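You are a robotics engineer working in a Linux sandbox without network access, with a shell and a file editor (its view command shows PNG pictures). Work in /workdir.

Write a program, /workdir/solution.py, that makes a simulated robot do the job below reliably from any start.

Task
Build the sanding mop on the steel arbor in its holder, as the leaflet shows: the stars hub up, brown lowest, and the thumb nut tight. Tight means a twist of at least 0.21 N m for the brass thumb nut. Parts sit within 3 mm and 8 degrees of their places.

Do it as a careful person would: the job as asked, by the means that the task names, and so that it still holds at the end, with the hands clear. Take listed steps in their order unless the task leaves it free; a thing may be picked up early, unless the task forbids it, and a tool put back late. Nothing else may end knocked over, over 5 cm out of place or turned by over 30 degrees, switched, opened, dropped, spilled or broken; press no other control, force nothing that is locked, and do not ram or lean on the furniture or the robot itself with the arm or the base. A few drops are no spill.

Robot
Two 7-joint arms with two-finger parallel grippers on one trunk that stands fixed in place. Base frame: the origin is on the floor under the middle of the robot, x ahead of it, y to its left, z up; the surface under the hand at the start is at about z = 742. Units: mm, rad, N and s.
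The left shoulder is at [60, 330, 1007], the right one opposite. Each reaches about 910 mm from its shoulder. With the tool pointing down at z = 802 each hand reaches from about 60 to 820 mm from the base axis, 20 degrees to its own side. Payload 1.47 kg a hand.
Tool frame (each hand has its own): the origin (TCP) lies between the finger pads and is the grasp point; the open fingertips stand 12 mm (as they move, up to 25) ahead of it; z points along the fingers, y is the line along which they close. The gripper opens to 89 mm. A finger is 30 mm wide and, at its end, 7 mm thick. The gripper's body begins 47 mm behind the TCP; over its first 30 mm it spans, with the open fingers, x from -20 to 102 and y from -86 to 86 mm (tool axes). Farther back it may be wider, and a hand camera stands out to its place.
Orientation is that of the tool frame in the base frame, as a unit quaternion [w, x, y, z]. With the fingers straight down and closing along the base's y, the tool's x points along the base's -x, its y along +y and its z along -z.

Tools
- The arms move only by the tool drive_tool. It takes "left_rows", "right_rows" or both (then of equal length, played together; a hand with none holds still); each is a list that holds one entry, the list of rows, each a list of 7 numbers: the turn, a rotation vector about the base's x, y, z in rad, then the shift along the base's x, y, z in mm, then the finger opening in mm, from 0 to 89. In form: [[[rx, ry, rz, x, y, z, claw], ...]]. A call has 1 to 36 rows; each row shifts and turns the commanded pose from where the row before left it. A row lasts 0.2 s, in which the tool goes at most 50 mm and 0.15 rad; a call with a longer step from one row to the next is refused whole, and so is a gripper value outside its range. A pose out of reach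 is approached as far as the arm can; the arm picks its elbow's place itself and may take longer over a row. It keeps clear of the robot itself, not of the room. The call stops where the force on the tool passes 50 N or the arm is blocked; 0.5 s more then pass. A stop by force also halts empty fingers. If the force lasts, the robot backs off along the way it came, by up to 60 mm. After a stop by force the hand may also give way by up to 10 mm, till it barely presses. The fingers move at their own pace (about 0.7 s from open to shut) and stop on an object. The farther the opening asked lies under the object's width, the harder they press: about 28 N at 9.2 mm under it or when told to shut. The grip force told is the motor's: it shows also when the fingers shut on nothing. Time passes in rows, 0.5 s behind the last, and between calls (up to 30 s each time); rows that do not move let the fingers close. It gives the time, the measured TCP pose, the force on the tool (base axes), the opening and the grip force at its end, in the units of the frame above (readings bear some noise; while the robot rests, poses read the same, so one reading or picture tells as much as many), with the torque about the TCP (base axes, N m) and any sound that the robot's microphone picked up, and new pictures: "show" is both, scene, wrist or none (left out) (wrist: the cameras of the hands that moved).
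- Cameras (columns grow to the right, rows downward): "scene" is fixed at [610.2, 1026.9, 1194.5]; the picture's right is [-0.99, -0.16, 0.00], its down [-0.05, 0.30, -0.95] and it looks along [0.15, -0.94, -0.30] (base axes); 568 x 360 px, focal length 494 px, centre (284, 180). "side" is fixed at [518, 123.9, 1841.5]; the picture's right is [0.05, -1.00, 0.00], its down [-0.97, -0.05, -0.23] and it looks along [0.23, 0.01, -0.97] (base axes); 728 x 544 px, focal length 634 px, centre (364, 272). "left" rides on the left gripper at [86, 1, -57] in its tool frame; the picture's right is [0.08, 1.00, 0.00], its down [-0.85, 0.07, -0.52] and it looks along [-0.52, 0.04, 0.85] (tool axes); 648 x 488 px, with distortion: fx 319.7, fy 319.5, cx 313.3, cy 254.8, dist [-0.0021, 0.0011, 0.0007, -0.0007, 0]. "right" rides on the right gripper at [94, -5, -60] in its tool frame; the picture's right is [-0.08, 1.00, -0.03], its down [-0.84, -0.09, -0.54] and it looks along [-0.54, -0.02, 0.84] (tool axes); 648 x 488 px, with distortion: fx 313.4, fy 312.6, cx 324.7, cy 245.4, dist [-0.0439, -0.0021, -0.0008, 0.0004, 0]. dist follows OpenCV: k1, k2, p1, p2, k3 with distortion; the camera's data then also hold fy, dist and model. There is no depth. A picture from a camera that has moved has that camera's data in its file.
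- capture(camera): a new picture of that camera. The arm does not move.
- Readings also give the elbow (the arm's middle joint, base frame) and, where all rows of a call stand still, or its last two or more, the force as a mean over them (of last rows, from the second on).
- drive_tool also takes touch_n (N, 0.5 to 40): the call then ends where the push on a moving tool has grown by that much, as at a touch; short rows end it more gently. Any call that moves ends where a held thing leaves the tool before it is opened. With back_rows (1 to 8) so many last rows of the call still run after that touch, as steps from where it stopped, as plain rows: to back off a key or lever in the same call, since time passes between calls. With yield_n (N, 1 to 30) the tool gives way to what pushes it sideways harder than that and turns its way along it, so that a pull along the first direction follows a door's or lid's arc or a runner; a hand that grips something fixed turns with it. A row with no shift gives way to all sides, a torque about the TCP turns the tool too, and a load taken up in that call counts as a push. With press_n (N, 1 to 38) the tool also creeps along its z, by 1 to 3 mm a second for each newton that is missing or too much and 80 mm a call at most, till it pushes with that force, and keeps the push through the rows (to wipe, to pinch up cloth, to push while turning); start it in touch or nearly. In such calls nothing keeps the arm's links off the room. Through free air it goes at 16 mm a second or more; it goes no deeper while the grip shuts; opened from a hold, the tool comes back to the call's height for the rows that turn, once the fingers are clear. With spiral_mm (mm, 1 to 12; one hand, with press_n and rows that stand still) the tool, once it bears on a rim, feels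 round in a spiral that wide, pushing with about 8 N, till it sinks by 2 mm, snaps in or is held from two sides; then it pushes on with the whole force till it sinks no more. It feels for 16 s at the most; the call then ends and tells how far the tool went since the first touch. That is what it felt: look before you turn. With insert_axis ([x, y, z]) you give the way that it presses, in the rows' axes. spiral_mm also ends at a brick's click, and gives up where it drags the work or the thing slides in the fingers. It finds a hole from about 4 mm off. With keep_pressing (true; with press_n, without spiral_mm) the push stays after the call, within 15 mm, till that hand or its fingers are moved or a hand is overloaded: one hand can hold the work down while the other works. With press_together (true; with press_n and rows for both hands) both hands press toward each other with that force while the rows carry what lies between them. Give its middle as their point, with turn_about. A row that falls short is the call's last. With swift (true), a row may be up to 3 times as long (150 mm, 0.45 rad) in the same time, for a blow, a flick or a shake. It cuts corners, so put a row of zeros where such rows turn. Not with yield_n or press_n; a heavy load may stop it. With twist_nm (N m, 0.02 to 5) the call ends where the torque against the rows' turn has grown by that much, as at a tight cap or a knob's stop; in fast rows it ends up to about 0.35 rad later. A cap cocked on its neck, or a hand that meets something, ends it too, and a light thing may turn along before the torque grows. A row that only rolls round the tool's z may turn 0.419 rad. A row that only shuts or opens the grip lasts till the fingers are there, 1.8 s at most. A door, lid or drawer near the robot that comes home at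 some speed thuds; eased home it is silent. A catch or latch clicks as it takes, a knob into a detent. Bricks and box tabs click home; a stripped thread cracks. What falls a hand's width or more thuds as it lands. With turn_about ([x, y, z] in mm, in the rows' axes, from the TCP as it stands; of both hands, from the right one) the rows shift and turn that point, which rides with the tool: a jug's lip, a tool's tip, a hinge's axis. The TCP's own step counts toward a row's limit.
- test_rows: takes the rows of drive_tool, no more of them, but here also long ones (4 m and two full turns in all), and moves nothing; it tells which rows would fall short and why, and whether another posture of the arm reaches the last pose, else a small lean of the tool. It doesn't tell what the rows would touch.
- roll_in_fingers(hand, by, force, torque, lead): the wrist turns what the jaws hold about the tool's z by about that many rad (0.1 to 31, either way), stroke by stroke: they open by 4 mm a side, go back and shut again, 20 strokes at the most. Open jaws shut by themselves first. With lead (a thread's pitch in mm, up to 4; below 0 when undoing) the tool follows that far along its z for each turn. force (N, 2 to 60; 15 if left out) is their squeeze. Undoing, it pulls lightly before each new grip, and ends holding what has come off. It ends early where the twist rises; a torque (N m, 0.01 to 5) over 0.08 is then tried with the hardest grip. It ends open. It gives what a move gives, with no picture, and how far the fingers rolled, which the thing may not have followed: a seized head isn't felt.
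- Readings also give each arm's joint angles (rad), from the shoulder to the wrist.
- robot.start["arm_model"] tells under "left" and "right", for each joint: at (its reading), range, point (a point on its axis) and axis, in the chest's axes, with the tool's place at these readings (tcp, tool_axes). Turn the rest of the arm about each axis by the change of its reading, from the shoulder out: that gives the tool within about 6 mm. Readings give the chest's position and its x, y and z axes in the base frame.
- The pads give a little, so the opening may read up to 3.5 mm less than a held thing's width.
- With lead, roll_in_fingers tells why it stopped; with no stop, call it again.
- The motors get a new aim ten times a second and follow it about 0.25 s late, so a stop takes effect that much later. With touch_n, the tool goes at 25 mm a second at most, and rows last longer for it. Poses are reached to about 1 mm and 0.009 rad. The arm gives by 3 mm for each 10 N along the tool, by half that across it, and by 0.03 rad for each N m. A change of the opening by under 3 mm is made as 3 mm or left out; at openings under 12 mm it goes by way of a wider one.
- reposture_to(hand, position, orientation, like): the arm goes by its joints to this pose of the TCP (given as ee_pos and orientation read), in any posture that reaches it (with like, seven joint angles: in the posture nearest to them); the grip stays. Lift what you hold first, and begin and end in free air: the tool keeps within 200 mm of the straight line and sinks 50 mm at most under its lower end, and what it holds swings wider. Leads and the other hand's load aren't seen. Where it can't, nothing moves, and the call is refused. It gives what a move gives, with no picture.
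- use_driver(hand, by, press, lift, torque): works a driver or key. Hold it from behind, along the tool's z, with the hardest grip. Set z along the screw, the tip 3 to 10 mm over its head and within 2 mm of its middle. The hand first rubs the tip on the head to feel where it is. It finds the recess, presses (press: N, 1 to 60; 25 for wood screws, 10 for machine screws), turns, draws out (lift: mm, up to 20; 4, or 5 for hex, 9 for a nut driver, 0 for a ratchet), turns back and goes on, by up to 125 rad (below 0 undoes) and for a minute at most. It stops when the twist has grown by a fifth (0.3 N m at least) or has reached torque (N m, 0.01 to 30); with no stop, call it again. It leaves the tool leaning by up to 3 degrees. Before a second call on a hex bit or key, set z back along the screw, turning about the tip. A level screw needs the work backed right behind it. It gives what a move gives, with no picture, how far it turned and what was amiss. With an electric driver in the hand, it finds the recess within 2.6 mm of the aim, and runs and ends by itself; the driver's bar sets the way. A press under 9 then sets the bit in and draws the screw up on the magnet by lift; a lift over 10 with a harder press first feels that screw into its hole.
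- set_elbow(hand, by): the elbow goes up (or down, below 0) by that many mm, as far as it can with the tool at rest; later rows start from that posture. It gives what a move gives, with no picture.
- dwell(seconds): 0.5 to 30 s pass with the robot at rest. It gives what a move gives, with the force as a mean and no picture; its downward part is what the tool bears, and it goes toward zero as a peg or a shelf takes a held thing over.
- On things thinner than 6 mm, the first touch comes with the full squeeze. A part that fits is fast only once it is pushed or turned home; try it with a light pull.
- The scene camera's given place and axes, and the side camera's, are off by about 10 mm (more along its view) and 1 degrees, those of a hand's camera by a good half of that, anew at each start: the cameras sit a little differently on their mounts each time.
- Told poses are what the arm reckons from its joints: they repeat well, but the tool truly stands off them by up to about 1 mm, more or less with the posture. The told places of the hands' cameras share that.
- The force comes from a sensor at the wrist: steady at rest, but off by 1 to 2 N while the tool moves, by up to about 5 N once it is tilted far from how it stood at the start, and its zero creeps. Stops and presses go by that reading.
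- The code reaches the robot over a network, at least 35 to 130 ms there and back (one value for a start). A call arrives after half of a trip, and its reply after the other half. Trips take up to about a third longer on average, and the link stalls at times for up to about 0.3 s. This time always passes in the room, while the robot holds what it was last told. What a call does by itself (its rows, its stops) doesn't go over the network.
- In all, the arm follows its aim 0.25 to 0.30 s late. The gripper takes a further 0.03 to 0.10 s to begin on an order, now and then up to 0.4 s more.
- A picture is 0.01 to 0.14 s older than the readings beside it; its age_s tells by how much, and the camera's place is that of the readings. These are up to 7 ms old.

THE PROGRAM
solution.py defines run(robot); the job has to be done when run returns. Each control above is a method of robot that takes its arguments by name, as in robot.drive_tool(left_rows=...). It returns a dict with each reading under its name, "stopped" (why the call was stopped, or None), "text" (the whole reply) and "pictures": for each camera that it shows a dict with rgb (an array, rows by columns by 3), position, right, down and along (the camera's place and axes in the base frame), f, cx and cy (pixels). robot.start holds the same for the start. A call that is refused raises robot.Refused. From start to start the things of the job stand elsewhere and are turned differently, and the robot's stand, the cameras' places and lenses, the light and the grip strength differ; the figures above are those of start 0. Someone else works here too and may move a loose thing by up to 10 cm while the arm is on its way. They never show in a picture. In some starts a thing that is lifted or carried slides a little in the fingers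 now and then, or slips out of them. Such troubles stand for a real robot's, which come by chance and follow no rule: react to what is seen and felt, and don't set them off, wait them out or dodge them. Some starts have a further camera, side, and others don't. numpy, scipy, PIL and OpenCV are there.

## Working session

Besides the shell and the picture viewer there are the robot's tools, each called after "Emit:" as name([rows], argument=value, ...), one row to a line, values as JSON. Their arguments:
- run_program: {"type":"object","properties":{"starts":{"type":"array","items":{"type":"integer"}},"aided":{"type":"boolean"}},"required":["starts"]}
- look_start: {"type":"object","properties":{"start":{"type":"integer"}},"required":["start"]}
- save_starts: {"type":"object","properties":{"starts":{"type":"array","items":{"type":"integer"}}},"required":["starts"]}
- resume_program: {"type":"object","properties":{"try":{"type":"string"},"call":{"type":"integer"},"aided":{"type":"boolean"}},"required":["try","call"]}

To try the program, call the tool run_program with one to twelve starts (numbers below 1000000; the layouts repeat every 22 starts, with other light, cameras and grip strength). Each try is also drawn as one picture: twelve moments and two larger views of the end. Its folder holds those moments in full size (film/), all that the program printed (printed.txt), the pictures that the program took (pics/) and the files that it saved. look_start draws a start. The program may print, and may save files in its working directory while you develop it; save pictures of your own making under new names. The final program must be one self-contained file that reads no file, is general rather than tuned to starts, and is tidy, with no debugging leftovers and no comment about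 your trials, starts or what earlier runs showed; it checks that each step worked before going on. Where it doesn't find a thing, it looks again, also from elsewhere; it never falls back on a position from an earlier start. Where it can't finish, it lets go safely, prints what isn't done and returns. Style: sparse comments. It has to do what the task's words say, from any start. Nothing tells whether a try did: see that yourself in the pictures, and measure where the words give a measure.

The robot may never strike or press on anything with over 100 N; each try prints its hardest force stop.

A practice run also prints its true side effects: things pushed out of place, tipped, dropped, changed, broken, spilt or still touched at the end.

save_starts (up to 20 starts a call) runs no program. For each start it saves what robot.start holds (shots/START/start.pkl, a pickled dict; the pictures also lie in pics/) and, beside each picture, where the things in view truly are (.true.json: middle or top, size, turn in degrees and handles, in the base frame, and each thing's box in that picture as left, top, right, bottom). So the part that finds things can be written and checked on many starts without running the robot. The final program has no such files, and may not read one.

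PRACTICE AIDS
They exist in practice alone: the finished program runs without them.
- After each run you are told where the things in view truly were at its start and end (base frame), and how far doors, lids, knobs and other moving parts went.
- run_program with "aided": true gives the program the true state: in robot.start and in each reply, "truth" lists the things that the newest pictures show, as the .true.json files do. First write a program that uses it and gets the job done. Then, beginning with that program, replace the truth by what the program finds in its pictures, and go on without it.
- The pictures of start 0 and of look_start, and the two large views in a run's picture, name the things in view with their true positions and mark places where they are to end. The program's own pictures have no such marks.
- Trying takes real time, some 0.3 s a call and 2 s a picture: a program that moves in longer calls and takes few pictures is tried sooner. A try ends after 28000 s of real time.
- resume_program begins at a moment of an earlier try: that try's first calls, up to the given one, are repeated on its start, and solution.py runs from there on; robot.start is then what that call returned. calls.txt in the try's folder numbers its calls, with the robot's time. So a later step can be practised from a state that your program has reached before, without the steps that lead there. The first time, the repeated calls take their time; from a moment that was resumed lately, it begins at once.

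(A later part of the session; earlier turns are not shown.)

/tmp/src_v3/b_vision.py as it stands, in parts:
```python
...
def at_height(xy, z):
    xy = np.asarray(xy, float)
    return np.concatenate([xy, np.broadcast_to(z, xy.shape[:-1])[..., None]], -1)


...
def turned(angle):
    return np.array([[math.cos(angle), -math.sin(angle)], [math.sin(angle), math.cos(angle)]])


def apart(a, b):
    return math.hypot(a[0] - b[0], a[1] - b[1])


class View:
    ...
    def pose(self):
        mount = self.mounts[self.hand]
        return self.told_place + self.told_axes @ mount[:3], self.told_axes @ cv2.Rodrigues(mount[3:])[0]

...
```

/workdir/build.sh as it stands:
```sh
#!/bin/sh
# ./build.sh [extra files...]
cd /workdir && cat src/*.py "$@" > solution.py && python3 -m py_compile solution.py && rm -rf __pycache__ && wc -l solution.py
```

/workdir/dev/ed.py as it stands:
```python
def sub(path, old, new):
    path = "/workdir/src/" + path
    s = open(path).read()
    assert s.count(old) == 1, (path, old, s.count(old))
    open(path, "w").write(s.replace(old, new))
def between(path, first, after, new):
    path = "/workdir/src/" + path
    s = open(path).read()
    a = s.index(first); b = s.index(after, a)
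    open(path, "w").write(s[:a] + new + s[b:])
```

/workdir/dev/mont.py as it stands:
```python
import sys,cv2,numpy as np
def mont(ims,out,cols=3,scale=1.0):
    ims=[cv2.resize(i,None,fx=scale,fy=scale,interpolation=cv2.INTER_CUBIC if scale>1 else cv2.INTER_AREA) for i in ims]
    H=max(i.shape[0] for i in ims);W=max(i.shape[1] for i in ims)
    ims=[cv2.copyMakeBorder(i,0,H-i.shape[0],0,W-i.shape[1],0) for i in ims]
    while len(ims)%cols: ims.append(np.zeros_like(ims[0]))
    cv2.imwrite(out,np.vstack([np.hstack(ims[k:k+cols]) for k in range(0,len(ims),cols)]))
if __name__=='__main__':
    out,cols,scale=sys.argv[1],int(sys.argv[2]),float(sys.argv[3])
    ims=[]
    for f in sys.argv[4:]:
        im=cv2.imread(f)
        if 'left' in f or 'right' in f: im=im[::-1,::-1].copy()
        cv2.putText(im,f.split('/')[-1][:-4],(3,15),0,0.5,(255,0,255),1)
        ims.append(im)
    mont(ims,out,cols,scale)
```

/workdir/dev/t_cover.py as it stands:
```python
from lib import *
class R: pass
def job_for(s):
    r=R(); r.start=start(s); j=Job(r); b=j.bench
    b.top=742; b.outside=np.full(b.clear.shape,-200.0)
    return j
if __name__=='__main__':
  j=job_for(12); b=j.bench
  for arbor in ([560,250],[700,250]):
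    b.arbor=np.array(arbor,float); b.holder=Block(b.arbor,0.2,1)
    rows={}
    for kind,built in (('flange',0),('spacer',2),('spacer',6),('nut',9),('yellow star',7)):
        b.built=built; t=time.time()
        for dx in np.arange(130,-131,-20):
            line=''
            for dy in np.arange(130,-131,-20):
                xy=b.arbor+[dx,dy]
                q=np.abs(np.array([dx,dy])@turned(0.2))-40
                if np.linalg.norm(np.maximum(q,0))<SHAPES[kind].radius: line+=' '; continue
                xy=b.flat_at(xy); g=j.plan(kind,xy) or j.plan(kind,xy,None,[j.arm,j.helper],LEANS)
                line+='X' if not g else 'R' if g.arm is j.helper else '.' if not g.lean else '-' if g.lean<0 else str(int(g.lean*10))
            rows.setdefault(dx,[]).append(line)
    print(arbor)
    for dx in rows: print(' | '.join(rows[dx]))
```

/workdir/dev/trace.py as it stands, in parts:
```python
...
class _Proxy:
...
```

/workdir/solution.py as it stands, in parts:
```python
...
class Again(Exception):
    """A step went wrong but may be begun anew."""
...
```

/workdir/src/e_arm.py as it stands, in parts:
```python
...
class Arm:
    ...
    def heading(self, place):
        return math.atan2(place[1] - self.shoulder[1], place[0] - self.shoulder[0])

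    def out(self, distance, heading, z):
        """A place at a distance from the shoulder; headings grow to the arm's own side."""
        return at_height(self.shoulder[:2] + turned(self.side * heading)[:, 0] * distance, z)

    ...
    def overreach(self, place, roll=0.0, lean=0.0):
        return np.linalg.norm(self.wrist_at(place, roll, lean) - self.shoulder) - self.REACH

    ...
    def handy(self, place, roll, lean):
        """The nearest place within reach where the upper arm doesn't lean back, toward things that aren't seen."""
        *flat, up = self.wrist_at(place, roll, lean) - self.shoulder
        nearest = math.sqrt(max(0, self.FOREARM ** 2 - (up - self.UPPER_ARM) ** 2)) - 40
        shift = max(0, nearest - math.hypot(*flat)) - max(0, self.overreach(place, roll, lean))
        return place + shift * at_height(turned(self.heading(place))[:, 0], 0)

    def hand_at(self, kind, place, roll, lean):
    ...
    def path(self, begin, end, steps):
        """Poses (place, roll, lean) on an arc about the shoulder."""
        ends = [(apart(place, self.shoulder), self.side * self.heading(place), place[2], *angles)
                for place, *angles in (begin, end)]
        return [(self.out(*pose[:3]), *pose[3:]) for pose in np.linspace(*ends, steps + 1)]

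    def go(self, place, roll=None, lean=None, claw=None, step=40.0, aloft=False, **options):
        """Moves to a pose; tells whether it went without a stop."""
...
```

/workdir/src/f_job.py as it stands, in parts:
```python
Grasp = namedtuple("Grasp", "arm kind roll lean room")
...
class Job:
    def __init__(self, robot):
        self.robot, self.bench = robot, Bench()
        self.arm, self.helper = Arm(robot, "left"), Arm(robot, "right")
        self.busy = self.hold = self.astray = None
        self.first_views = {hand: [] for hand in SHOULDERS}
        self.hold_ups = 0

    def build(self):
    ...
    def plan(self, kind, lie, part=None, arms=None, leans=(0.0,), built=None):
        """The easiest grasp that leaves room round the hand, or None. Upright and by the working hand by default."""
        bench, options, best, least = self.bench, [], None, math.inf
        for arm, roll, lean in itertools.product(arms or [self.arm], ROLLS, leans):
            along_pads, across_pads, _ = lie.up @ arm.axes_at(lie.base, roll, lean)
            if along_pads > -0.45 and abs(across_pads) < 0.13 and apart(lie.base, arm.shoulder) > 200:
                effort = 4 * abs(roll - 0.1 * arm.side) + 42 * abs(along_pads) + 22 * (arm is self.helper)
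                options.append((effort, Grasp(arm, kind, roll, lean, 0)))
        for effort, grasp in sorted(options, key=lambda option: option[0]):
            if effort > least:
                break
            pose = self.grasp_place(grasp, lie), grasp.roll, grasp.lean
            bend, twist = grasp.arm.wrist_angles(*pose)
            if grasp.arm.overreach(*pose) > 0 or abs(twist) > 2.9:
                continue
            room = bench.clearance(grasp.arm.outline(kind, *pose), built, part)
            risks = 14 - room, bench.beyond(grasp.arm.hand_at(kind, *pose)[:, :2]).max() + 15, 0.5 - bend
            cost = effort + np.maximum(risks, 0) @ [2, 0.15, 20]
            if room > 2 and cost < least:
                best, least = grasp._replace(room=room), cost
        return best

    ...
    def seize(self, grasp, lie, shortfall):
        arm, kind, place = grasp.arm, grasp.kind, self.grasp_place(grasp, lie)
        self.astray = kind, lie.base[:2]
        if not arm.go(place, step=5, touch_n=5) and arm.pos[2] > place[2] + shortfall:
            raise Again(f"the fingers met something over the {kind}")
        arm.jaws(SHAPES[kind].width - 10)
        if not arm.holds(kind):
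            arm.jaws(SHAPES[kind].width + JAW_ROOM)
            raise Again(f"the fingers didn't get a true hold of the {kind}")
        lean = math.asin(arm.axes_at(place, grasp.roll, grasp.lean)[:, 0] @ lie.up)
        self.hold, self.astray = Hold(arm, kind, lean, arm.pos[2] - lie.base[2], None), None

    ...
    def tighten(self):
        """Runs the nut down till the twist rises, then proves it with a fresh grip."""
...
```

```bash
cd /workdir/dev; python3 - <<'E'
from ed import *
sub('e_arm.py','''- max(0, self.overreach(place, roll, lean))
        return place + shift * at_height(turned(self.heading(place))[:, 0], 0)
''','''- 1.2 * max(0, self.overreach(place, roll, lean))
        return place + shift * self.outward(place)
''')
sub('e_arm.py','''    def out(self, distance''','''    def outward(self, place):
        return at_height(turned(self.heading(place))[:, 0], 0)

    def out(self, distance''')
between('e_arm.py','''        """Poses (place, roll, lean) on an arc''','''    def go(''','''        """Poses (place, roll, lean) on an arc about the shoulder, drawn in where the arm would be stretched."""
        ends = [(apart(place, self.shoulder), self.side * self.heading(place), place[2], *angles)
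                for place, *angles in (begin, end)]
        arc = [(self.out(*pose[:3]), *pose[3:]) for pose in np.linspace(*ends, steps + 1)]
        stretch = max(0, self.overreach(*begin), self.overreach(*end))
        return [(place - 1.2 * max(0, self.overreach(place, *angles) - stretch) * self.outward(place), *angles)
                for place, *angles in arc]

''')
E
python3 - <<'E'
from t_cover import *
j=job_for(12); a=j.arm
for p in a.path((np.array([788.8,97.4,945.7]),.96,.95),(a.handy(np.array([670.6,208.3,1042.5]),2,.27),2,.27),10): print(p[0],round(a.overreach(*p),1))
E
cd ..; grep -n -e 'DROP' -e '!!' -e fallen -e turn_over -e '> seize' -e feels runs/025_start{13,14,5,8}/log.txt | grep -v 'Lie(.*) 2 (wall' | grep -A4 -E 'DROP . [a-z]* star' | sed 's/runs.025_//; s/.log.txt:[0-9]*://' | cut -c1-150
```

```text
[788.8  97.4 945.7] -30.6
[776.51 110.15 955.38] -21.7
[764.02 122.6  965.06] -12.4
[751.34 134.73 974.74] -3.5
[733.66 147.86 984.42] -0.5
[713.78 161.09 994.1 ] -1.2
[ 696.36  173.18 1003.78] -1.5
[ 681.87  184.13 1013.46] -1.4
[ 670.66  193.97 1023.14] -1.1
[ 662.92  202.78 1032.82] -0.6
[ 657.84  210.84 1042.5 ] -0.8
start13 DROP 1 brown star row 8.1/4.6 [([-2.0, -11.0, 161.0], 37)]
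start13 !! fit Again dropped
start13   = fallen [.,.,.] brown star [571.  290.9] [] -> Lie([557.1 204.3 757.5] [ 0.01 -0.01 -1.  ]) 
start13   > lift_fallen brown star Lie([557.1 204.3 757.5] [ 0.01 -0.01 -1.  ]) (wall 101)
start13    > seize G(left r-0.72 l-0.25 room17.5) Lie([557.3 204.2 744.5] [-0.01  0.01  1.  ]) 10 (wall 107)
--
start13 DROP 3 red star row 3.7/4.7 [([-2.0, -6.0, 161.0], 36)]
start13 !! fit Again dropped
start13   = fallen [.,.,.] red star [571. 295.] [] -> Lie([586.9 212.9 757.4] [ 0.01  0.   -1.  ]) 
start13   > lift_fallen red star Lie([586.9 212.9 757.4] [ 0.01  0.   -1.  ]) (wall 252)
start13    > seize G(left r-1.68 l-0.25 room12.1) Lie([587.  212.9 744.4] [-0.01 -0.    1.  ]) 10 (wall 258)
--
start13 DROP 5 orange star row 3.7/0.6 [([5.0, 4.0, 160.0], 38)]
start13 !! fit Again dropped
start13   = fallen [.,.,.] orange star [574.4 300.9] [] -> Lie([649.1 343.7 768.4] [-0.44 -0.21 -0.87]) 
start13   > lift_fallen orange star Lie([649.1 343.7 768.4] [-0.44 -0.21 -0.87]) (wall 420)
start13    > seize G(left r0.48 l-0.25 room8.4) Lie([643.4 341.  757.1] [0.44 0.21 0.87]) 10 (wall 425)
--
start13 DROP 7 yellow star row 8.8/0.8 [([62.0, 39.0, 37.0], 45)]
start13 !! fit Again dropped
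start13   = fallen [.,.,.] yellow star [578.3 306. ] [] -> Lie([629.6 336.  776.9] [0.68 0.28 0.68]) 
start13   > lift_fallen yellow star Lie([629.6 336.  776.9] [0.68 0.28 0.68]) (wall 595)
start13    > seize G(left r0.24 l-0.42 room17.6) Lie([629.6 336.  773.9] [0.68 0.28 0.68]) 10 (wall 598)
--
start14 DROP 1 brown star row 8.3/4.4 [([-3.0, -11.0, 159.0], 35)]
start14 !! fit Again dropped
start14   = fallen [.,.,.] brown star [634.  402.9] [] -> Lie([608.7 326.2 751.7] [ 0.    0.01 -1.  ]) 
start14   > lift_fallen brown star Lie([608.7 326.2 751.7] [ 0.    0.01 -1.  ]) (wall 98)
start14    > seize G(left r-1.20 l-0.25 room21.3) Lie([608.7 326.2 738.7] [-0.   -0.01  1.  ]) 10 (wall 104)
--
start14 DROP 3 red star row 8.6/1.9 [([-33.0, 80.0, 27.0], 29)]
start14 !! fit Again dropped
start14   = fallen [.,.,.] red star [634.  417.5] [] -> Lie([603.1 486.7 759.5] [0.03 0.5  0.87]) 
start14   > lift_fallen red star Lie([603.1 486.7 759.5] [0.03 0.5  0.87]) (wall 252)
start14    > seize G(left r-1.68 l0.54 room14.0) Lie([603.1 486.7 756.5] [0.03 0.5  0.87]) 10 (wall 257)
--
start14 DROP 5 orange star row 6.2/2.2 [([-6.0, 7.0, 159.0], 35)]
start14 !! fit Again dropped
start14   = fallen [.,.,.] orange star [632.8 415.2] [] -> Lie([583.  493.9 750.9] [-0.01  0.   -1.  ]) 
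start14   > lift_fallen orange star Lie([583.  493.9 750.9] [-0.01  0.   -1.  ]) (wall 403)
start14    > seize G(left r0.96 l-0.25 room17.8) Lie([583.  493.9 737.9] [ 0.01 -0.    1.  ]) 10 (wall 410)
--
start14 DROP 7 yellow star row 7.4/4.5 [([-2.0, -10.0, 159.0], 36)]
start14 !! fit Again dropped
start14   = fallen [.,.,.] yellow star [635.4 403.2] [] -> Lie([627.5 313.  738.5] [0.   0.02 1.  ]) 
start14 DROP 8 flange row 3.0/5.3 [([0.0, -1.0, 48.0], 0), ([152.0, -143.0, 5.0], 0)]
start14 !! fit Again dropped
--
start5 DROP 1 brown star row 2.1/0.4 [([0.0, 0.0, 59.0], 0)]
start5 DROP 2 spacer row 8.2/2.6 []
start5 !! fit Again dropped
start5 DROP 3 red star row 8.5/4.9 []
start5 !! fit Again dropped
start5   = fallen [.,.,.] red star [577.  251.4] [] -> Lie([570.7 161.5 732.9] [0.11 0.04 0.99]) 
start5 DROP 4 spacer row 6.4/0.1 [([-259.0, -102.0, 4.0], 0), ([1.0, 0.0, 70.0], 0), ([125.0, 12.0, 4.0], 0)]
start5 !! fit Again dropped
start5 DROP 5 orange star row 5.0/5.0 [([2.0, -7.0, 159.0], 36)]
start5 !! fit Again dropped
start5   = fallen [.,.,.] orange star [576.1 255. ] [] -> Lie([560.5 119.1 735.7] [ 0.02 -0.04  1.  ]) 
start5 DROP 6 spacer row 5.6/3.7 [([-108.0, -51.0, 4.0], 180), ([1.0, 0.0, 70.0], 0), ([1.0, 0.0, 92.0], 0)]
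start5 !! fit Again dropped
start5 DROP 7 yellow star row 7.8/1.3 [([16.0, 113.0, 6.0], 0)]
start5 !! fit Again dropped
start5   = fallen [.,.,.] yellow star [577.3 266.5] [] -> Lie([590.8 372.3 737.7] [0.03 0.02 1.  ]) 
start5 !! fit Again the flange slipped out of the fingers
start5 DROP 9 nut row 7.3/5.9 [([182.0, -38.0, 15.0], 90)]
--
start8 DROP 1 brown star row 8.6/6.1 [([124.0, 4.0, 15.0], 0)]
start8 !! fit Again dropped
start8   = fallen [.,.,.] brown star [588.1 291.9] [] -> Lie([704.4 297.  752.1] [0.   0.01 1.  ]) 
start8   > lift_fallen brown star Lie([704.4 297.  752.1] [0.   0.01 1.  ]) (wall 93)
start8    > seize G(left r1.20 l0.00 room11.8) Lie([704.4 297.  749.1] [0.   0.01 1.  ]) 10 (wall 97)
--
start8 DROP 3 red star row 4.3/1.6 [([0.0, 8.0, 159.0], 39)]
start8 !! fit Again dropped
start8   = fallen [.,.,.] red star [580.1 297.5] [] -> Lie([583.9 281.1 883.2] [ 0.27 -0.54 -0.8 ]) 
start8   > lift_fallen red star Lie([583.9 281.1 883.2] [ 0.27 -0.54 -0.8 ]) (wall 270)
start8    > seize G(left r2.16 l-0.25 room27.2) Lie([587.4 274.1 872.8] [-0.27  0.54  0.8 ]) 10 (wall 275)
--
start8 DROP 5 orange star row 3.0/4.1 [([-2.0, -2.0, 158.0], 37)]
start8 !! fit Again dropped
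start8   = fallen [.,.,.] orange star [578.2 291.7] [] -> None 
start8   > feels_seated 5 (wall 382)
start8   = feels_seated -> True 
--
start8 DROP 7 yellow star row 6.7/4.3 [([-2.0, -9.0, 159.0], 37)]
start8 !! fit Again dropped
start8   = fallen [.,.,.] yellow star [577.5 287.7] [] -> Lie([558.2 219.  772.3] [-0.25 -0.58  0.78]) 
start8   > lift_fallen yellow star Lie([558.2 219.  772.3] [-0.25 -0.58  0.78]) (wall 699)
start8    > seize G(left r1.20 l0.66 room13.4) Lie([558.2 219.  769.3] [-0.25 -0.58  0.78]) 10 (wall 702)
```

```bash
cd /workdir; grep -e '#56[5-9]' -e '#57' runs/025_start13/log.txt | cut -c1-170; grep true_cam runs/025_start13/log.txt | tail -1; cat > dev/nut.py <<'E'


def run(robot):
    p = _Proxy(robot)
    p.start = dict(robot.start, pictures={**robot.capture(camera="left")["pictures"], **robot.capture(camera="right")["pictures"]})
    j = Job(p); b = j.bench; j.busy = j.arm; j.arm.claw = 20
    b.top, b.arbor, b.built = 745.3, np.array([571.7, 299.2]), 9
    j.tighten()
    print("done")
E
./build.sh dev/trace.py dev/nut.py
```

```text
   #57 l 94.4 d [116.2 224.3  -0.2] c 41  -> [687.7, 523.5, 946.4] F [-0.2, -0.1, -0.7] w 40.7 0.0 j7 -0.3 ex 309 el -76 
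  #565 l 918.0 d [  0.    0.  174.8] c 20  -> [542.1, 96.4, 949.3] F [-0.8, 0.1, -0.9] w 29.7 24.2 j7 0.1 ex 176 el 22 
  #566 l 919.7 d [ 29.8 202.3  -0.2] c 20  -> [571.8, 298.1, 949.0] F [-0.2, -0.4, -1.2] w 29.7 24.4 j7 0.0 ex 158 el 7 
   #567 capture left
  #568 l 920.9 d [  0.5   0.3 -12.6] c 20 {'touch_n': 4} -> [572.2, 299.2, 936.2] F [0.0, -0.3, -1.3] w 29.7 24.7 j7 0.0 ex 162 el 8 
  #569 l 922.6 d [  0.   -0.1 -17. ] c 20 {'touch_n': 3} -> [572.5, 299.0, 930.9] F [-0.1, -0.4, -0.3] w 29.7 24.4 j7 0.0 ex 164 el 8 stopped in row 6 (left hand): the fo
  #570 l 925.0 d [0. 0. 0.] c 20 {'press_n': 8, 'spiral_mm': 4} -> [573.2, 299.0, 922.1] F [-1.1, -1.0, -3.5] w 28.8 23.0 j7 0.0 ex 169 el 9 stopped in row 3 (left hand):
  #571 l 926.3 d [0. 0. 0.] c 20 {'press_n': 5} -> [573.9, 298.6, 921.7] F [-1.2, -0.5, 5.7] w 28.8 23.1 j7 0.0 ex 169 el 10 
 #572 l 927.7 d [0. 0. 0.] c 43  -> [573.8, 298.7, 921.7] F [0.4, -0.8, -0.4] w 42.5 0.0 j7 0.0 ex 169 el 10 
 #573 l 928.8 d [ 0.  0. 27.] c 43  -> [573.6, 298.9, 944.8] F [0.5, -0.6, -0.8] w 42.5 0.1 j7 0.0 ex 161 el 8 
 #574 l 931.5 d [-140.7  126.5  152.9] c 43  -> [432.8, 424.6, 1096.7] F [0.0, -0.4, -0.4] w 42.5 0.1 j7 0.0 ex 22 el -1 
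   = true_cameras -> None top 745.71 [-7.71  1.48  1.32 -0.35  5.58 -2.71  0.    0.    0.    0.    0.    0.  ] arbor [571.79 298.93] wood 0.23
1294 solution.py
```

Emit:
resume_program(try="025_start13", call=571, aided=true)

```text
start 13: the program ran to its end; ended at 1112 s after 13 calls; force stops 0; side effects: none; picture: runs/027_start13/film.png
truly, at the start (base frame, mm): metal flange middle [516.0, 365.0, 751.0], turned -146.0 degrees; brown sanding star middle [688.0, 524.0, 753.0], turned -35.0 degrees; wooden spacer middle [386.0, 275.0, 751.0], turned 8.0 degrees; red sanding star middle [556.0, 516.0, 753.0], turned 105.0 degrees; wooden spacer middle [665.0, 340.0, 751.0], turned -89.0 degrees; orange sanding star middle [594.0, 102.0, 753.0], turned 52.0 degrees; wooden spacer middle [723.0, 395.0, 751.0], turned 15.0 degrees; yellow sanding star middle [441.0, 104.0, 753.0], turned 51.0 degrees; metal flange middle [462.0, 218.0, 751.0], turned -17.0 degrees; brass thumb nut middle [664.0, 198.0, 752.0], turned 126.0 degrees; steel arbor middle [572.0, 299.0, 827.0], turned -90.0 degrees
truly, at the end (base frame, mm): metal flange middle [572.0, 299.0, 883.0], turned 114.0 degrees; brown sanding star middle [572.0, 299.0, 806.0], turned 149.0 degrees; wooden spacer middle [572.0, 299.0, 860.0], turned 49.0 degrees; red sanding star middle [572.0, 299.0, 827.0], turned 34.0 degrees; wooden spacer middle [572.0, 299.0, 817.0], turned 119.0 degrees; orange sanding star middle [572.0, 299.0, 849.0], turned -116.0 degrees; wooden spacer middle [572.0, 299.0, 838.0], turned -60.0 degrees; yellow sanding star middle [572.0, 299.0, 871.0], turned 97.0 degrees; metal flange middle [572.0, 299.0, 794.0], turned -12.0 degrees; brass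 thumb nut middle [572.0, 299.0, 894.0], turned -176.0 degrees; steel arbor middle [572.0, 299.0, 827.0], turned -92.0 degrees; sanding mop leaflet middle [873.0, 264.0, 879.0], turned -88.0 degrees
done
```

```bash
cd /workdir; grep -v -e '  T ' -e capture runs/027_start13/log.txt | sed -E 's/ F \[.*el -?[0-9]+//' | cut -c1-330; grep 'T brass' runs/027_start13/log.txt | tail -2
```

```text
> tighten (wall 769)
 #1 l 987.8 d [0 0 0] c 0 {'hand': 'left', 'by': 31, 'lead': 1.25, 'torque': 0.3} -> [572.1, 299.6, 918.9] fingers rolled: 18.5 | strokes: 7
 #2 l 988.6 d [-0.4 -0.4 -0.3] c 44 {'touch_n': 4} -> [572.1, 299.6, 918.8] 
 #3 l 1048.1 d [0 0 0] c 0 {'hand': 'left', 'by': 31, 'lead': 1.25, 'torque': 0.3} -> [571.5, 300.2, 915.8] fingers rolled: 15.708 | strokes: 6
 #4 l 1048.9 d [ 0.2 -1.  -0.3] c 44 {'touch_n': 4} -> [572.1, 299.2, 916.1] 
 #5 l 1090.4 d [0 0 0] c 0 {'hand': 'left', 'by': 31, 'lead': 1.25, 'torque': 0.3} -> [571.9, 299.2, 915.3] fingers rolled: 4.084 | strokes: 5 | stopped: the twist at the wrist rose to the torque asked for
 #6 l 1091.2 d [-0.2  0.   0. ] c 44 {'touch_n': 4} -> [571.9, 299.2, 915.3] 
 #7 l 1104.6 d [0 0 0] c 0 {'hand': 'left', 'by': 31, 'lead': 1.25, 'torque': 0.25} -> [571.7, 299.1, 915.3] fingers rolled: 0.349 | strokes: 2 | stopped: the twist at the wrist rose to the torque asked for
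 > feels_seated 9 (wall 1733)
  #8 l 1105.6 d [ 0.  0. 33.] c 44  -> [571.0, 299.2, 948.8] 
  #9 l 1106.5 d [ 0.3  0.1 -0.2] c 18  -> [572.5, 298.9, 948.5] 
  #10 l 1111.3 d [ -0.3   0.1 -30.2] c 18 {'touch_n': 6} -> [572.4, 299.0, 924.7] stopped in row 21 (left hand): the force on the tool changed by as much as was asked; the commanded pose now lies on the row's line, as far along as the tool got
  #11 l 1112.0 d [ 0.   0.  23.6] c 18  -> [571.1, 299.2, 947.5] 
 = feels_seated -> True 
   T brass thumb nut [571.0, 299.0, 894.0] tilt 180 [888.0, 900.0]
    T brass thumb nut [572.0, 299.0, 894.0] tilt 180 [888.0, 900.0]
```

```bash
cd /workdir; ls runs/025_start3/pics | grep png | sort -n | tail -4; ls runs/025_start3/film; python3 dev/mont.py /tmp/m.png 3 0.8 $(ls runs/025_start3/pics/*_side.png | sort -t/ -k4 -n | tail -1) $(ls runs/025_start3/pics/*_left.png | sort -t/ -k4 -n | tail -2); grep -h ' l0.95 ' runs/0*/log.txt | grep seize | cut -c1-120
```

```text
534_left.png
535_left.png
537_left.png
539_left.png
00_0s.png
01_41s.png
02_76s.png
03_111s.png
04_166s.png
05_239s.png
06_334s.png
07_461s.png
08_590s.png
09_679s.png
10_749s.png
11_854s.png
   > seize G(left r0.96 l0.95 room5.0) Lie([799.2 105.5 742.5] [0. 0. 1.]) 2 (wall 647)
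    > seize G(left r-1.44 l0.95 room7.7) Lie([542.2 347.2 756.4] [-0.1   0.78  0.61]) 10 (wall 178)
```

View /tmp/m.png

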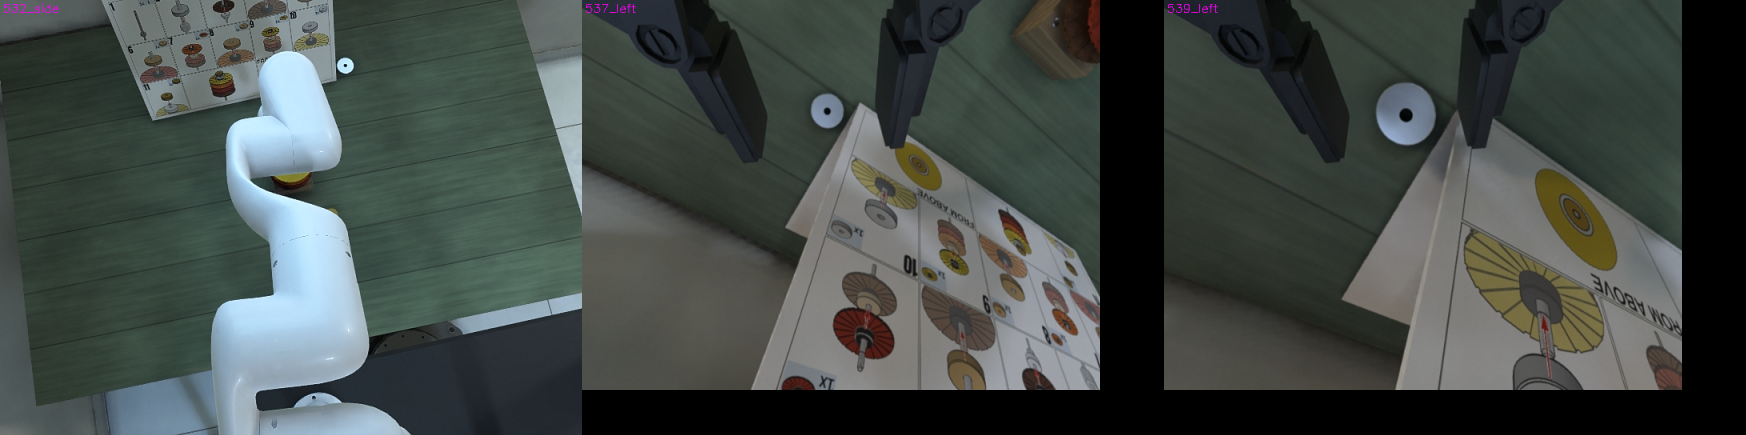

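```bash
cd /workdir/dev; python3 - <<'E'
from ed import *
sub('f_job.py','''        self.hold_ups = 0
''','''        self.hold_ups, self.snags = 0, []
''')
sub('f_job.py','''                options.append((effort, Grasp(arm, kind, roll, lean, 0)))
''','''                effort += 30 * sum(apart(lie.base, at) < 10 and abs(roll - tried) < 0.3 for at, tried in self.snags)
                options.append((effort, Grasp(arm, kind, roll, lean, 0)))
''')
sub('f_job.py','''            raise Again(f"the fingers met''','''            self.snags.append((lie.base, grasp.roll))
            raise Again(f"the fingers met''')
E
cd ..; ./build.sh; awk 'length>120' solution.py; python3 -m pyflakes solution.py 2>&1 | head; rm -rf /tmp/src_v4; cp -r src /tmp/src_v4
```

```text
1221 solution.py
python3.13: No module named pyflakes
```

Emit:
run_program(starts=[4000,4001,4002,4003,4004,4005,4006,4007,4008,4009,4010,4011])

```text
start 4000: the program ran to its end; ended at 503 s after 222 calls; force stops 0; side effects: none; picture: runs/028_start4000/film.png
truly, at the start (base frame, mm): metal flange middle [625.0, -10.0, 752.0], turned -44.0 degrees; brown sanding star middle [401.0, -34.0, 754.0], turned -73.0 degrees; wooden spacer middle [515.0, -30.0, 752.0], turned -107.0 degrees; red sanding star middle [680.0, 360.0, 754.0], turned 16.0 degrees; wooden spacer middle [712.0, 224.0, 752.0], turned 88.0 degrees; orange sanding star middle [615.0, -195.0, 754.0], turned -41.0 degrees; wooden spacer middle [679.0, 91.0, 752.0], turned 66.0 degrees; yellow sanding star middle [421.0, 356.0, 754.0], turned 171.0 degrees; metal flange middle [515.0, 254.0, 752.0], turned 9.0 degrees; brass thumb nut middle [562.0, 170.0, 753.0], turned 88.0 degrees; steel arbor middle [586.0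, 83.0, 828.0], turned -89.0 degrees
truly, at the end (base frame, mm): metal flange middle [586.0, 83.0, 795.0], turned -26.0 degrees; brown sanding star middle [586.0, 84.0, 807.0], turned -43.0 degrees; wooden spacer middle [586.0, 83.0, 840.0], turned -72.0 degrees; red sanding star middle [586.0, 83.0, 829.0], turned -15.0 degrees; wooden spacer middle [586.0, 83.0, 862.0], turned 124.0 degrees; orange sanding star middle [586.0, 83.0, 851.0], turned 43.0 degrees; wooden spacer middle [586.0, 83.0, 818.0], turned 47.0 degrees; yellow sanding star middle [586.0, 83.0, 873.0], turned 138.0 degrees; metal flange middle [586.0, 83.0, 884.0], turned -11.0 degrees; brass thumb nut middle [586.0, 83.0, 895.0], turned 66.0 degrees
Trying again: the nut wasn't where it had been seen.
Trying again: the brown star slipped out of the fingers.
The mop is built and its nut is tight.

start 4001: the program ran to its end; ended at 591 s after 278 calls; force stops 0; side effects: none; picture: runs/028_start4001/film.png
truly, at the start (base frame, mm): metal flange middle [650.0, 102.0, 740.0], turned 172.0 degrees; brown sanding star middle [536.0, -1.0, 742.0], turned 16.0 degrees; wooden spacer middle [582.0, 267.0, 740.0], turned -21.0 degrees; red sanding star middle [806.0, -86.0, 742.0], turned -31.0 degrees; wooden spacer middle [668.0, 386.0, 740.0], turned 107.0 degrees; orange sanding star middle [814.0, 366.0, 742.0], turned 159.0 degrees; wooden spacer middle [852.0, 274.0, 740.0], turned 0.0 degrees; yellow sanding star middle [760.0, 492.0, 742.0], turned 93.0 degrees; metal flange middle [835.0, 110.0, 740.0], turned 139.0 degrees; brass thumb nut middle [701.0, 138.0, 741.0], turned 58.0 degrees; steel arbor middle [735.0, 248.0, 816.0], turned -99.0 degrees
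truly, at the end (base frame, mm): metal flange middle [735.0, 248.0, 783.0], turned 171.0 degrees; brown sanding star middle [735.0, 248.0, 795.0], turned 40.0 degrees; wooden spacer middle [735.0, 248.0, 828.0], turned -62.0 degrees; red sanding star middle [735.0, 248.0, 817.0], turned -81.0 degrees; wooden spacer middle [735.0, 248.0, 850.0], turned 96.0 degrees; orange sanding star middle [735.0, 248.0, 839.0], turned -143.0 degrees; wooden spacer middle [735.0, 248.0, 806.0], turned 40.0 degrees; yellow sanding star middle [735.0, 248.0, 861.0], turned 77.0 degrees; metal flange middle [735.0, 248.0, 872.0], turned -173.0 degrees; brass thumb nut middle [735.0, 248.0, 883.0], turned 142.0 degrees
Trying again: the red star slid in the fingers.
Trying again: the yellow star slipped out of the fingers.
The mop is built and its nut is tight.

start 4002: the program ran to its end; ended at 465 s after 198 calls; force stops 0; side effects: none; picture: runs/028_start4002/film.png
truly, at the start (base frame, mm): metal flange middle [401.0, 351.0, 754.0], turned -148.0 degrees; brown sanding star middle [642.0, 658.0, 756.0], turned 114.0 degrees; wooden spacer middle [448.0, 475.0, 754.0], turned 42.0 degrees; red sanding star middle [439.0, 207.0, 756.0], turned 173.0 degrees; wooden spacer middle [743.0, 173.0, 754.0], turned 43.0 degrees; orange sanding star middle [475.0, 668.0, 756.0], turned 108.0 degrees; wooden spacer middle [693.0, 377.0, 754.0], turned 9.0 degrees; yellow sanding star middle [500.0, 57.0, 756.0], turned -35.0 degrees; metal flange middle [678.0, 304.0, 754.0], turned 69.0 degrees; brass thumb nut middle [678.0, 453.0, 755.0], turned -6.0 degrees; steel arbor middle [575.0, 326.0, 830.0], turned -84.0 degrees
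truly, at the end (base frame, mm): metal flange middle [575.0, 326.0, 886.0], turned -153.0 degrees; brown sanding star middle [575.0, 326.0, 809.0], turned 83.0 degrees; wooden spacer middle [575.0, 326.0, 842.0], turned 18.0 degrees; red sanding star middle [575.0, 326.0, 831.0], turned -164.0 degrees; wooden spacer middle [576.0, 326.0, 864.0], turned -167.0 degrees; orange sanding star middle [576.0, 326.0, 853.0], turned 68.0 degrees; wooden spacer middle [575.0, 326.0, 820.0], turned -144.0 degrees; yellow sanding star middle [576.0, 326.0, 875.0], turned -5.0 degrees; metal flange middle [575.0, 326.0, 797.0], turned 113.0 degrees; brass thumb nut middle [575.0, 326.0, 897.0], turned -93.0 degrees; steel arbor middle [575.0, 326.0, 830.0], turned -84.0 degrees
Trying again: the orange star wasn't where it had been seen.
Trying again: the orange star wasn't where it had been seen.
The mop is built and its nut is tight.

start 4003: the program ran to its end; ended at 469 s after 206 calls; force stops 0; side effects: none; picture: runs/028_start4003/film.png
truly, at the start (base frame, mm): metal flange middle [427.0, 369.0, 747.0], turned 16.0 degrees; brown sanding star middle [496.0, 106.0, 749.0], turned 60.0 degrees; wooden spacer middle [697.0, 522.0, 747.0], turned 149.0 degrees; red sanding star middle [687.0, 659.0, 749.0], turned 13.0 degrees; wooden spacer middle [646.0, 498.0, 747.0], turned 100.0 degrees; orange sanding star middle [622.0, 173.0, 749.0], turned -102.0 degrees; wooden spacer middle [674.0, 318.0, 747.0], turned -97.0 degrees; yellow sanding star middle [383.0, 597.0, 749.0], turned 31.0 degrees; metal flange middle [538.0, 274.0, 747.0], turned -18.0 degrees; brass thumb nut middle [778.0, 60.0, 748.0], turned 39.0 degrees; steel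 arbor middle [595.0, 381.0, 823.0], turned -86.0 degrees
truly, at the end (base frame, mm): metal flange middle [595.0, 381.0, 879.0], turned -13.0 degrees; brown sanding star middle [595.0, 381.0, 802.0], turned 91.0 degrees; wooden spacer middle [596.0, 381.0, 856.0], turned 94.0 degrees; red sanding star middle [595.0, 381.0, 824.0], turned -11.0 degrees; wooden spacer middle [595.0, 381.0, 835.0], turned 79.0 degrees; orange sanding star middle [596.0, 381.0, 845.0], turned -82.0 degrees; wooden spacer middle [595.0, 381.0, 813.0], turned -99.0 degrees; yellow sanding star middle [595.0, 381.0, 867.0], turned -4.0 degrees; metal flange middle [595.0, 381.0, 790.0], turned -43.0 degrees; brass thumb nut middle [595.0, 381.0, 890.0], turned 66.0 degrees; steel arbor middle [595.0, 381.0, 823.0], turned -86.0 degrees
Trying again: the nut wasn't where it had been seen.
The mop is built and its nut is tight.

start 4004: the program ran to its end; ended at 24 s after 13 calls; force stops 0; side effects: none; picture: runs/028_start4004/film.png
truly, at the start (base frame, mm): metal flange middle [638.0, -21.0, 749.0], turned 179.0 degrees; brown sanding star middle [837.0, -68.0, 750.0], turned 74.0 degrees; wooden spacer middle [709.0, 101.0, 748.0], turned 84.0 degrees; red sanding star middle [1032.0, 336.0, 750.0], turned -60.0 degrees; wooden spacer middle [652.0, 192.0, 748.0], turned -54.0 degrees; orange sanding star middle [1017.0, 147.0, 750.0], turned 35.0 degrees; wooden spacer middle [688.0, 273.0, 748.0], turned -125.0 degrees; yellow sanding star middle [882.0, 254.0, 750.0], turned -37.0 degrees; metal flange middle [793.0, -230.0, 749.0], turned -6.0 degrees; brass thumb nut middle [880.0, 1.0, 750.0], turned -52.0 degrees
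truly, at the end (base frame, mm): metal flange middle [638.0, -21.0, 749.0], turned 179.0 degrees; brown sanding star middle [837.0, -68.0, 750.0], turned 74.0 degrees; wooden spacer middle [709.0, 101.0, 748.0], turned 84.0 degrees; red sanding star middle [1032.0, 336.0, 750.0], turned -60.0 degrees; wooden spacer middle [652.0, 192.0, 748.0], turned -54.0 degrees; orange sanding star middle [1017.0, 147.0, 750.0], turned 35.0 degrees; wooden spacer middle [688.0, 273.0, 748.0], turned -125.0 degrees; yellow sanding star middle [882.0, 254.0, 750.0], turned -37.0 degrees; metal flange middle [793.0, -230.0, 749.0], turned -6.0 degrees; brass thumb nut middle [880.0, 1.0, 750.0], turned -52.0 degrees
Not finished: the arbor stands beyond the arms' reach. Not fitted: flange, brown star, spacer, red star, spacer, orange star, spacer, yellow star, flange, nut.

start 4005: the program ran to its end; ended at 595 s after 283 calls; force stops 0; side effects: none; picture: runs/028_start4005/film.png
truly, at the start (base frame, mm): metal flange middle [533.0, 106.0, 745.0], turned -158.0 degrees; brown sanding star middle [814.0, 578.0, 746.0], turned 49.0 degrees; wooden spacer middle [674.0, 444.0, 744.0], turned -54.0 degrees; red sanding star middle [510.0, 263.0, 746.0], turned -32.0 degrees; wooden spacer middle [674.0, -12.0, 744.0], turned -126.0 degrees; orange sanding star middle [758.0, 353.0, 746.0], turned -159.0 degrees; wooden spacer middle [692.0, 47.0, 744.0], turned 0.0 degrees; yellow sanding star middle [612.0, 563.0, 746.0], turned 123.0 degrees; metal flange middle [711.0, 119.0, 745.0], turned 26.0 degrees; brass thumb nut middle [544.0, 351.0, 746.0], turned 10.0 degrees; steel arbor middle [677.0, 251.0, 821.0], turned -100.0 degrees
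truly, at the end (base frame, mm): metal flange middle [677.0, 251.0, 877.0], turned -141.0 degrees; brown sanding star middle [678.0, 251.0, 799.0], turned 75.0 degrees; wooden spacer middle [677.0, 251.0, 810.0], turned -75.0 degrees; red sanding star middle [677.0, 251.0, 821.0], turned -30.0 degrees; wooden spacer middle [677.0, 251.0, 854.0], turned -104.0 degrees; orange sanding star middle [678.0, 251.0, 843.0], turned -172.0 degrees; wooden spacer middle [677.0, 251.0, 832.0], turned 68.0 degrees; yellow sanding star middle [677.0, 251.0, 865.0], turned 96.0 degrees; metal flange middle [678.0, 251.0, 788.0], turned -158.0 degrees; brass thumb nut middle [677.0, 251.0, 888.0], turned -18.0 degrees; steel arbor middle [677.0, 251.0, 821.0], turned -100.0 degrees
Trying again: the flange slid in the fingers.
Trying again: the flange slipped out of the fingers.
Trying again: the flange slipped out of the fingers.
Trying again: the orange star slid in the fingers.
Trying again: the yellow star slipped out of the fingers.
The mop is built and its nut is tight.

start 4006: the program ran to its end; ended at 441 s after 191 calls; force stops 0; side effects: none; picture: runs/028_start4006/film.png
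truly, at the start (base frame, mm): metal flange middle [456.0, 453.0, 750.0], turned 11.0 degrees; brown sanding star middle [380.0, 569.0, 752.0], turned -165.0 degrees; wooden spacer middle [688.0, 406.0, 750.0], turned -74.0 degrees; red sanding star middle [676.0, 526.0, 752.0], turned -78.0 degrees; wooden spacer middle [449.0, 138.0, 750.0], turned 51.0 degrees; orange sanding star middle [425.0, 249.0, 752.0], turned 52.0 degrees; wooden spacer middle [582.0, 546.0, 750.0], turned 119.0 degrees; yellow sanding star middle [532.0, 109.0, 752.0], turned -77.0 degrees; metal flange middle [671.0, 259.0, 750.0], turned -73.0 degrees; brass thumb nut middle [572.0, 405.0, 751.0], turned 167.0 degrees; steel arbor middle [560.0, 307.0, 826.0], turned -91.0 degrees
truly, at the end (base frame, mm): metal flange middle [560.0, 307.0, 882.0], turned -8.0 degrees; brown sanding star middle [560.0, 307.0, 805.0], turned 158.0 degrees; wooden spacer middle [560.0, 307.0, 816.0], turned -15.0 degrees; red sanding star middle [560.0, 307.0, 827.0], turned -98.0 degrees; wooden spacer middle [560.0, 307.0, 838.0], turned 73.0 degrees; orange sanding star middle [560.0, 307.0, 849.0], turned 62.0 degrees; wooden spacer middle [560.0, 307.0, 860.0], turned 94.0 degrees; yellow sanding star middle [560.0, 307.0, 871.0], turned -55.0 degrees; metal flange middle [560.0, 307.0, 793.0], turned -22.0 degrees; brass thumb nut middle [560.0, 307.0, 893.0], turned 137.0 degrees; steel arbor middle [560.0, 307.0, 826.0], turned -90.0 degrees
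Trying again: the nut wasn't where it had been seen.
The mop is built and its nut is tight.

start 4007: the program ran to its end; ended at 434 s after 186 calls; force stops 0; side effects: none; picture: runs/028_start4007/film.png
truly, at the start (base frame, mm): metal flange middle [564.0, 27.0, 744.0], turned 162.0 degrees; brown sanding star middle [500.0, 525.0, 746.0], turned -25.0 degrees; wooden spacer middle [419.0, 319.0, 744.0], turned -101.0 degrees; red sanding star middle [661.0, 623.0, 746.0], turned 138.0 degrees; wooden spacer middle [616.0, 469.0, 744.0], turned 77.0 degrees; orange sanding star middle [447.0, 87.0, 746.0], turned -82.0 degrees; wooden spacer middle [649.0, 387.0, 744.0], turned -75.0 degrees; yellow sanding star middle [627.0, 138.0, 746.0], turned 28.0 degrees; metal flange middle [425.0, 431.0, 744.0], turned 137.0 degrees; brass thumb nut middle [472.0, 213.0, 745.0], turned -29.0 degrees; steel arbor middle [578.0, 280.0, 820.0], turned -91.0 degrees
truly, at the end (base frame, mm): metal flange middle [578.0, 279.0, 876.0], turned -171.0 degrees; brown sanding star middle [578.0, 280.0, 799.0], turned -48.0 degrees; wooden spacer middle [577.0, 280.0, 832.0], turned -118.0 degrees; red sanding star middle [578.0, 280.0, 821.0], turned 105.0 degrees; wooden spacer middle [578.0, 280.0, 853.0], turned 59.0 degrees; orange sanding star middle [578.0, 280.0, 843.0], turned -53.0 degrees; wooden spacer middle [578.0, 280.0, 810.0], turned -81.0 degrees; yellow sanding star middle [578.0, 280.0, 864.0], turned 42.0 degrees; metal flange middle [578.0, 280.0, 787.0], turned 116.0 degrees; brass thumb nut middle [578.0, 280.0, 887.0], turned -40.0 degrees; steel arbor middle [578.0, 280.0, 820.0], turned -90.0 degrees
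The mop is built and its nut is tight.

start 4008: the program ran to its end; ended at 493 s after 201 calls; force stops 0; side effects: none; picture: runs/028_start4008/film.png
truly, at the start (base frame, mm): metal flange middle [497.0, 172.0, 736.0], turned -105.0 degrees; brown sanding star middle [482.0, 317.0, 738.0], turned 147.0 degrees; wooden spacer middle [699.0, 75.0, 736.0], turned -74.0 degrees; red sanding star middle [374.0, 25.0, 738.0], turned 10.0 degrees; wooden spacer middle [526.0, -50.0, 736.0], turned 0.0 degrees; orange sanding star middle [671.0, 289.0, 738.0], turned 17.0 degrees; wooden spacer middle [647.0, 146.0, 736.0], turned -93.0 degrees; yellow sanding star middle [572.0, -195.0, 738.0], turned 48.0 degrees; metal flange middle [560.0, 179.0, 736.0], turned -98.0 degrees; brass thumb nut middle [660.0, -44.0, 737.0], turned 28.0 degrees; steel arbor middle [584.0, 79.0, 812.0], turned -88.0 degrees
truly, at the end (base frame, mm): metal flange middle [584.0, 79.0, 868.0], turned -126.0 degrees; brown sanding star middle [583.0, 79.0, 791.0], turned 119.0 degrees; wooden spacer middle [584.0, 79.0, 824.0], turned -63.0 degrees; red sanding star middle [583.0, 79.0, 813.0], turned 28.0 degrees; wooden spacer middle [584.0, 79.0, 846.0], turned 14.0 degrees; orange sanding star middle [584.0, 79.0, 835.0], turned -4.0 degrees; wooden spacer middle [583.0, 79.0, 802.0], turned -141.0 degrees; yellow sanding star middle [584.0, 79.0, 857.0], turned 82.0 degrees; metal flange middle [584.0, 79.0, 779.0], turned -70.0 degrees; brass thumb nut middle [584.0, 79.0, 879.0], turned 15.0 degrees
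The mop is built and its nut is tight.

start 4009: the program ran to its end; ended at 458 s after 189 calls; force stops 0; side effects: none; picture: runs/028_start4009/film.png
truly, at the start (base frame, mm): metal flange middle [672.0, 433.0, 749.0], turned 29.0 degrees; brown sanding star middle [691.0, 28.0, 750.0], turned 0.0 degrees; wooden spacer middle [316.0, 158.0, 748.0], turned -145.0 degrees; red sanding star middle [569.0, -48.0, 750.0], turned 59.0 degrees; wooden spacer middle [473.0, 181.0, 748.0], turned -149.0 degrees; orange sanding star middle [701.0, 534.0, 750.0], turned 138.0 degrees; wooden spacer middle [585.0, 163.0, 748.0], turned 106.0 degrees; yellow sanding star middle [446.0, 387.0, 750.0], turned 141.0 degrees; metal flange middle [457.0, 261.0, 749.0], turned -51.0 degrees; brass thumb nut middle [720.0, 312.0, 750.0], turned 151.0 degrees; steel arbor middle [575.0, 260.0, 825.0], turned -88.0 degrees
truly, at the end (base frame, mm): metal flange middle [575.0, 260.0, 881.0], turned -17.0 degrees; brown sanding star middle [575.0, 260.0, 803.0], turned 16.0 degrees; wooden spacer middle [575.0, 260.0, 858.0], turned -120.0 degrees; red sanding star middle [575.0, 260.0, 825.0], turned 89.0 degrees; wooden spacer middle [575.0, 260.0, 836.0], turned -139.0 degrees; orange sanding star middle [576.0, 260.0, 847.0], turned 112.0 degrees; wooden spacer middle [575.0, 260.0, 814.0], turned 170.0 degrees; yellow sanding star middle [575.0, 260.0, 869.0], turned 125.0 degrees; metal flange middle [575.0, 260.0, 792.0], turned -34.0 degrees; brass thumb nut middle [575.0, 260.0, 892.0], turned -39.0 degrees; steel arbor middle [575.0, 260.0, 825.0], turned -89.0 degrees
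The mop is built and its nut is tight.

start 4010: the program ran to its end; ended at 503 s after 209 calls; force stops 0; side effects: none; picture: runs/028_start4010/film.png
truly, at the start (base frame, mm): metal flange middle [688.0, 438.0, 752.0], turned -42.0 degrees; brown sanding star middle [640.0, 568.0, 753.0], turned 151.0 degrees; wooden spacer middle [439.0, 461.0, 751.0], turned 45.0 degrees; red sanding star middle [702.0, 240.0, 753.0], turned -109.0 degrees; wooden spacer middle [523.0, 517.0, 751.0], turned 93.0 degrees; orange sanding star middle [543.0, 691.0, 753.0], turned 35.0 degrees; wooden spacer middle [372.0, 463.0, 751.0], turned 82.0 degrees; yellow sanding star middle [348.0, 206.0, 753.0], turned 116.0 degrees; metal flange middle [507.0, 262.0, 752.0], turned 15.0 degrees; brass thumb nut middle [564.0, 323.0, 753.0], turned 62.0 degrees; steel arbor middle [578.0, 412.0, 828.0], turned -80.0 degrees
truly, at the end (base frame, mm): metal flange middle [578.0, 413.0, 795.0], turned 170.0 degrees; brown sanding star middle [578.0, 412.0, 806.0], turned 112.0 degrees; wooden spacer middle [578.0, 412.0, 839.0], turned 25.0 degrees; red sanding star middle [577.0, 412.0, 828.0], turned -93.0 degrees; wooden spacer middle [578.0, 412.0, 817.0], turned 22.0 degrees; orange sanding star middle [578.0, 412.0, 850.0], turned 7.0 degrees; wooden spacer middle [578.0, 412.0, 861.0], turned 56.0 degrees; yellow sanding star middle [578.0, 412.0, 872.0], turned 147.0 degrees; metal flange middle [578.0, 412.0, 884.0], turned 30.0 degrees; brass thumb nut middle [578.0, 412.0, 895.0], turned -153.0 degrees; steel arbor middle [578.0, 412.0, 828.0], turned -82.0 degrees
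Trying again: the nut wasn't where it had been seen.
The mop is built and its nut is tight.

start 4011: the program ran to its end; ended at 574 s after 275 calls; force stops 0; side effects: none; picture: runs/028_start4011/film.png
truly, at the start (base frame, mm): metal flange middle [492.0, 185.0, 746.0], turned -101.0 degrees; brown sanding star middle [533.0, 323.0, 748.0], turned 129.0 degrees; wooden spacer middle [605.0, 215.0, 746.0], turned 0.0 degrees; red sanding star middle [508.0, -77.0, 748.0], turned -99.0 degrees; wooden spacer middle [630.0, -212.0, 746.0], turned 107.0 degrees; orange sanding star middle [684.0, -114.0, 748.0], turned -74.0 degrees; wooden spacer middle [582.0, -18.0, 746.0], turned 156.0 degrees; yellow sanding star middle [716.0, 400.0, 748.0], turned 100.0 degrees; metal flange middle [666.0, 13.0, 746.0], turned -34.0 degrees; brass thumb nut middle [670.0, 190.0, 747.0], turned -43.0 degrees; steel arbor middle [559.0, 81.0, 822.0], turned -90.0 degrees
truly, at the end (base frame, mm): metal flange middle [559.0, 81.0, 789.0], turned -106.0 degrees; brown sanding star middle [559.0, 81.0, 801.0], turned 105.0 degrees; wooden spacer middle [559.0, 81.0, 834.0], turned -13.0 degrees; red sanding star middle [559.0, 81.0, 823.0], turned -85.0 degrees; wooden spacer middle [559.0, 81.0, 856.0], turned 143.0 degrees; orange sanding star middle [559.0, 81.0, 845.0], turned -25.0 degrees; wooden spacer middle [559.0, 80.0, 812.0], turned -131.0 degrees; yellow sanding star middle [559.0, 80.0, 867.0], turned 65.0 degrees; metal flange middle [559.0, 80.0, 878.0], turned -20.0 degrees; brass thumb nut middle [559.0, 81.0, 889.0], turned -26.0 degrees
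Trying again: the spacer slid in the fingers.
Trying again: the spacer slid in the fingers.
Trying again: the spacer slipped out of the fingers.
Trying again: the nut slipped out of the fingers.
The mop is built and its nut is tight.
```

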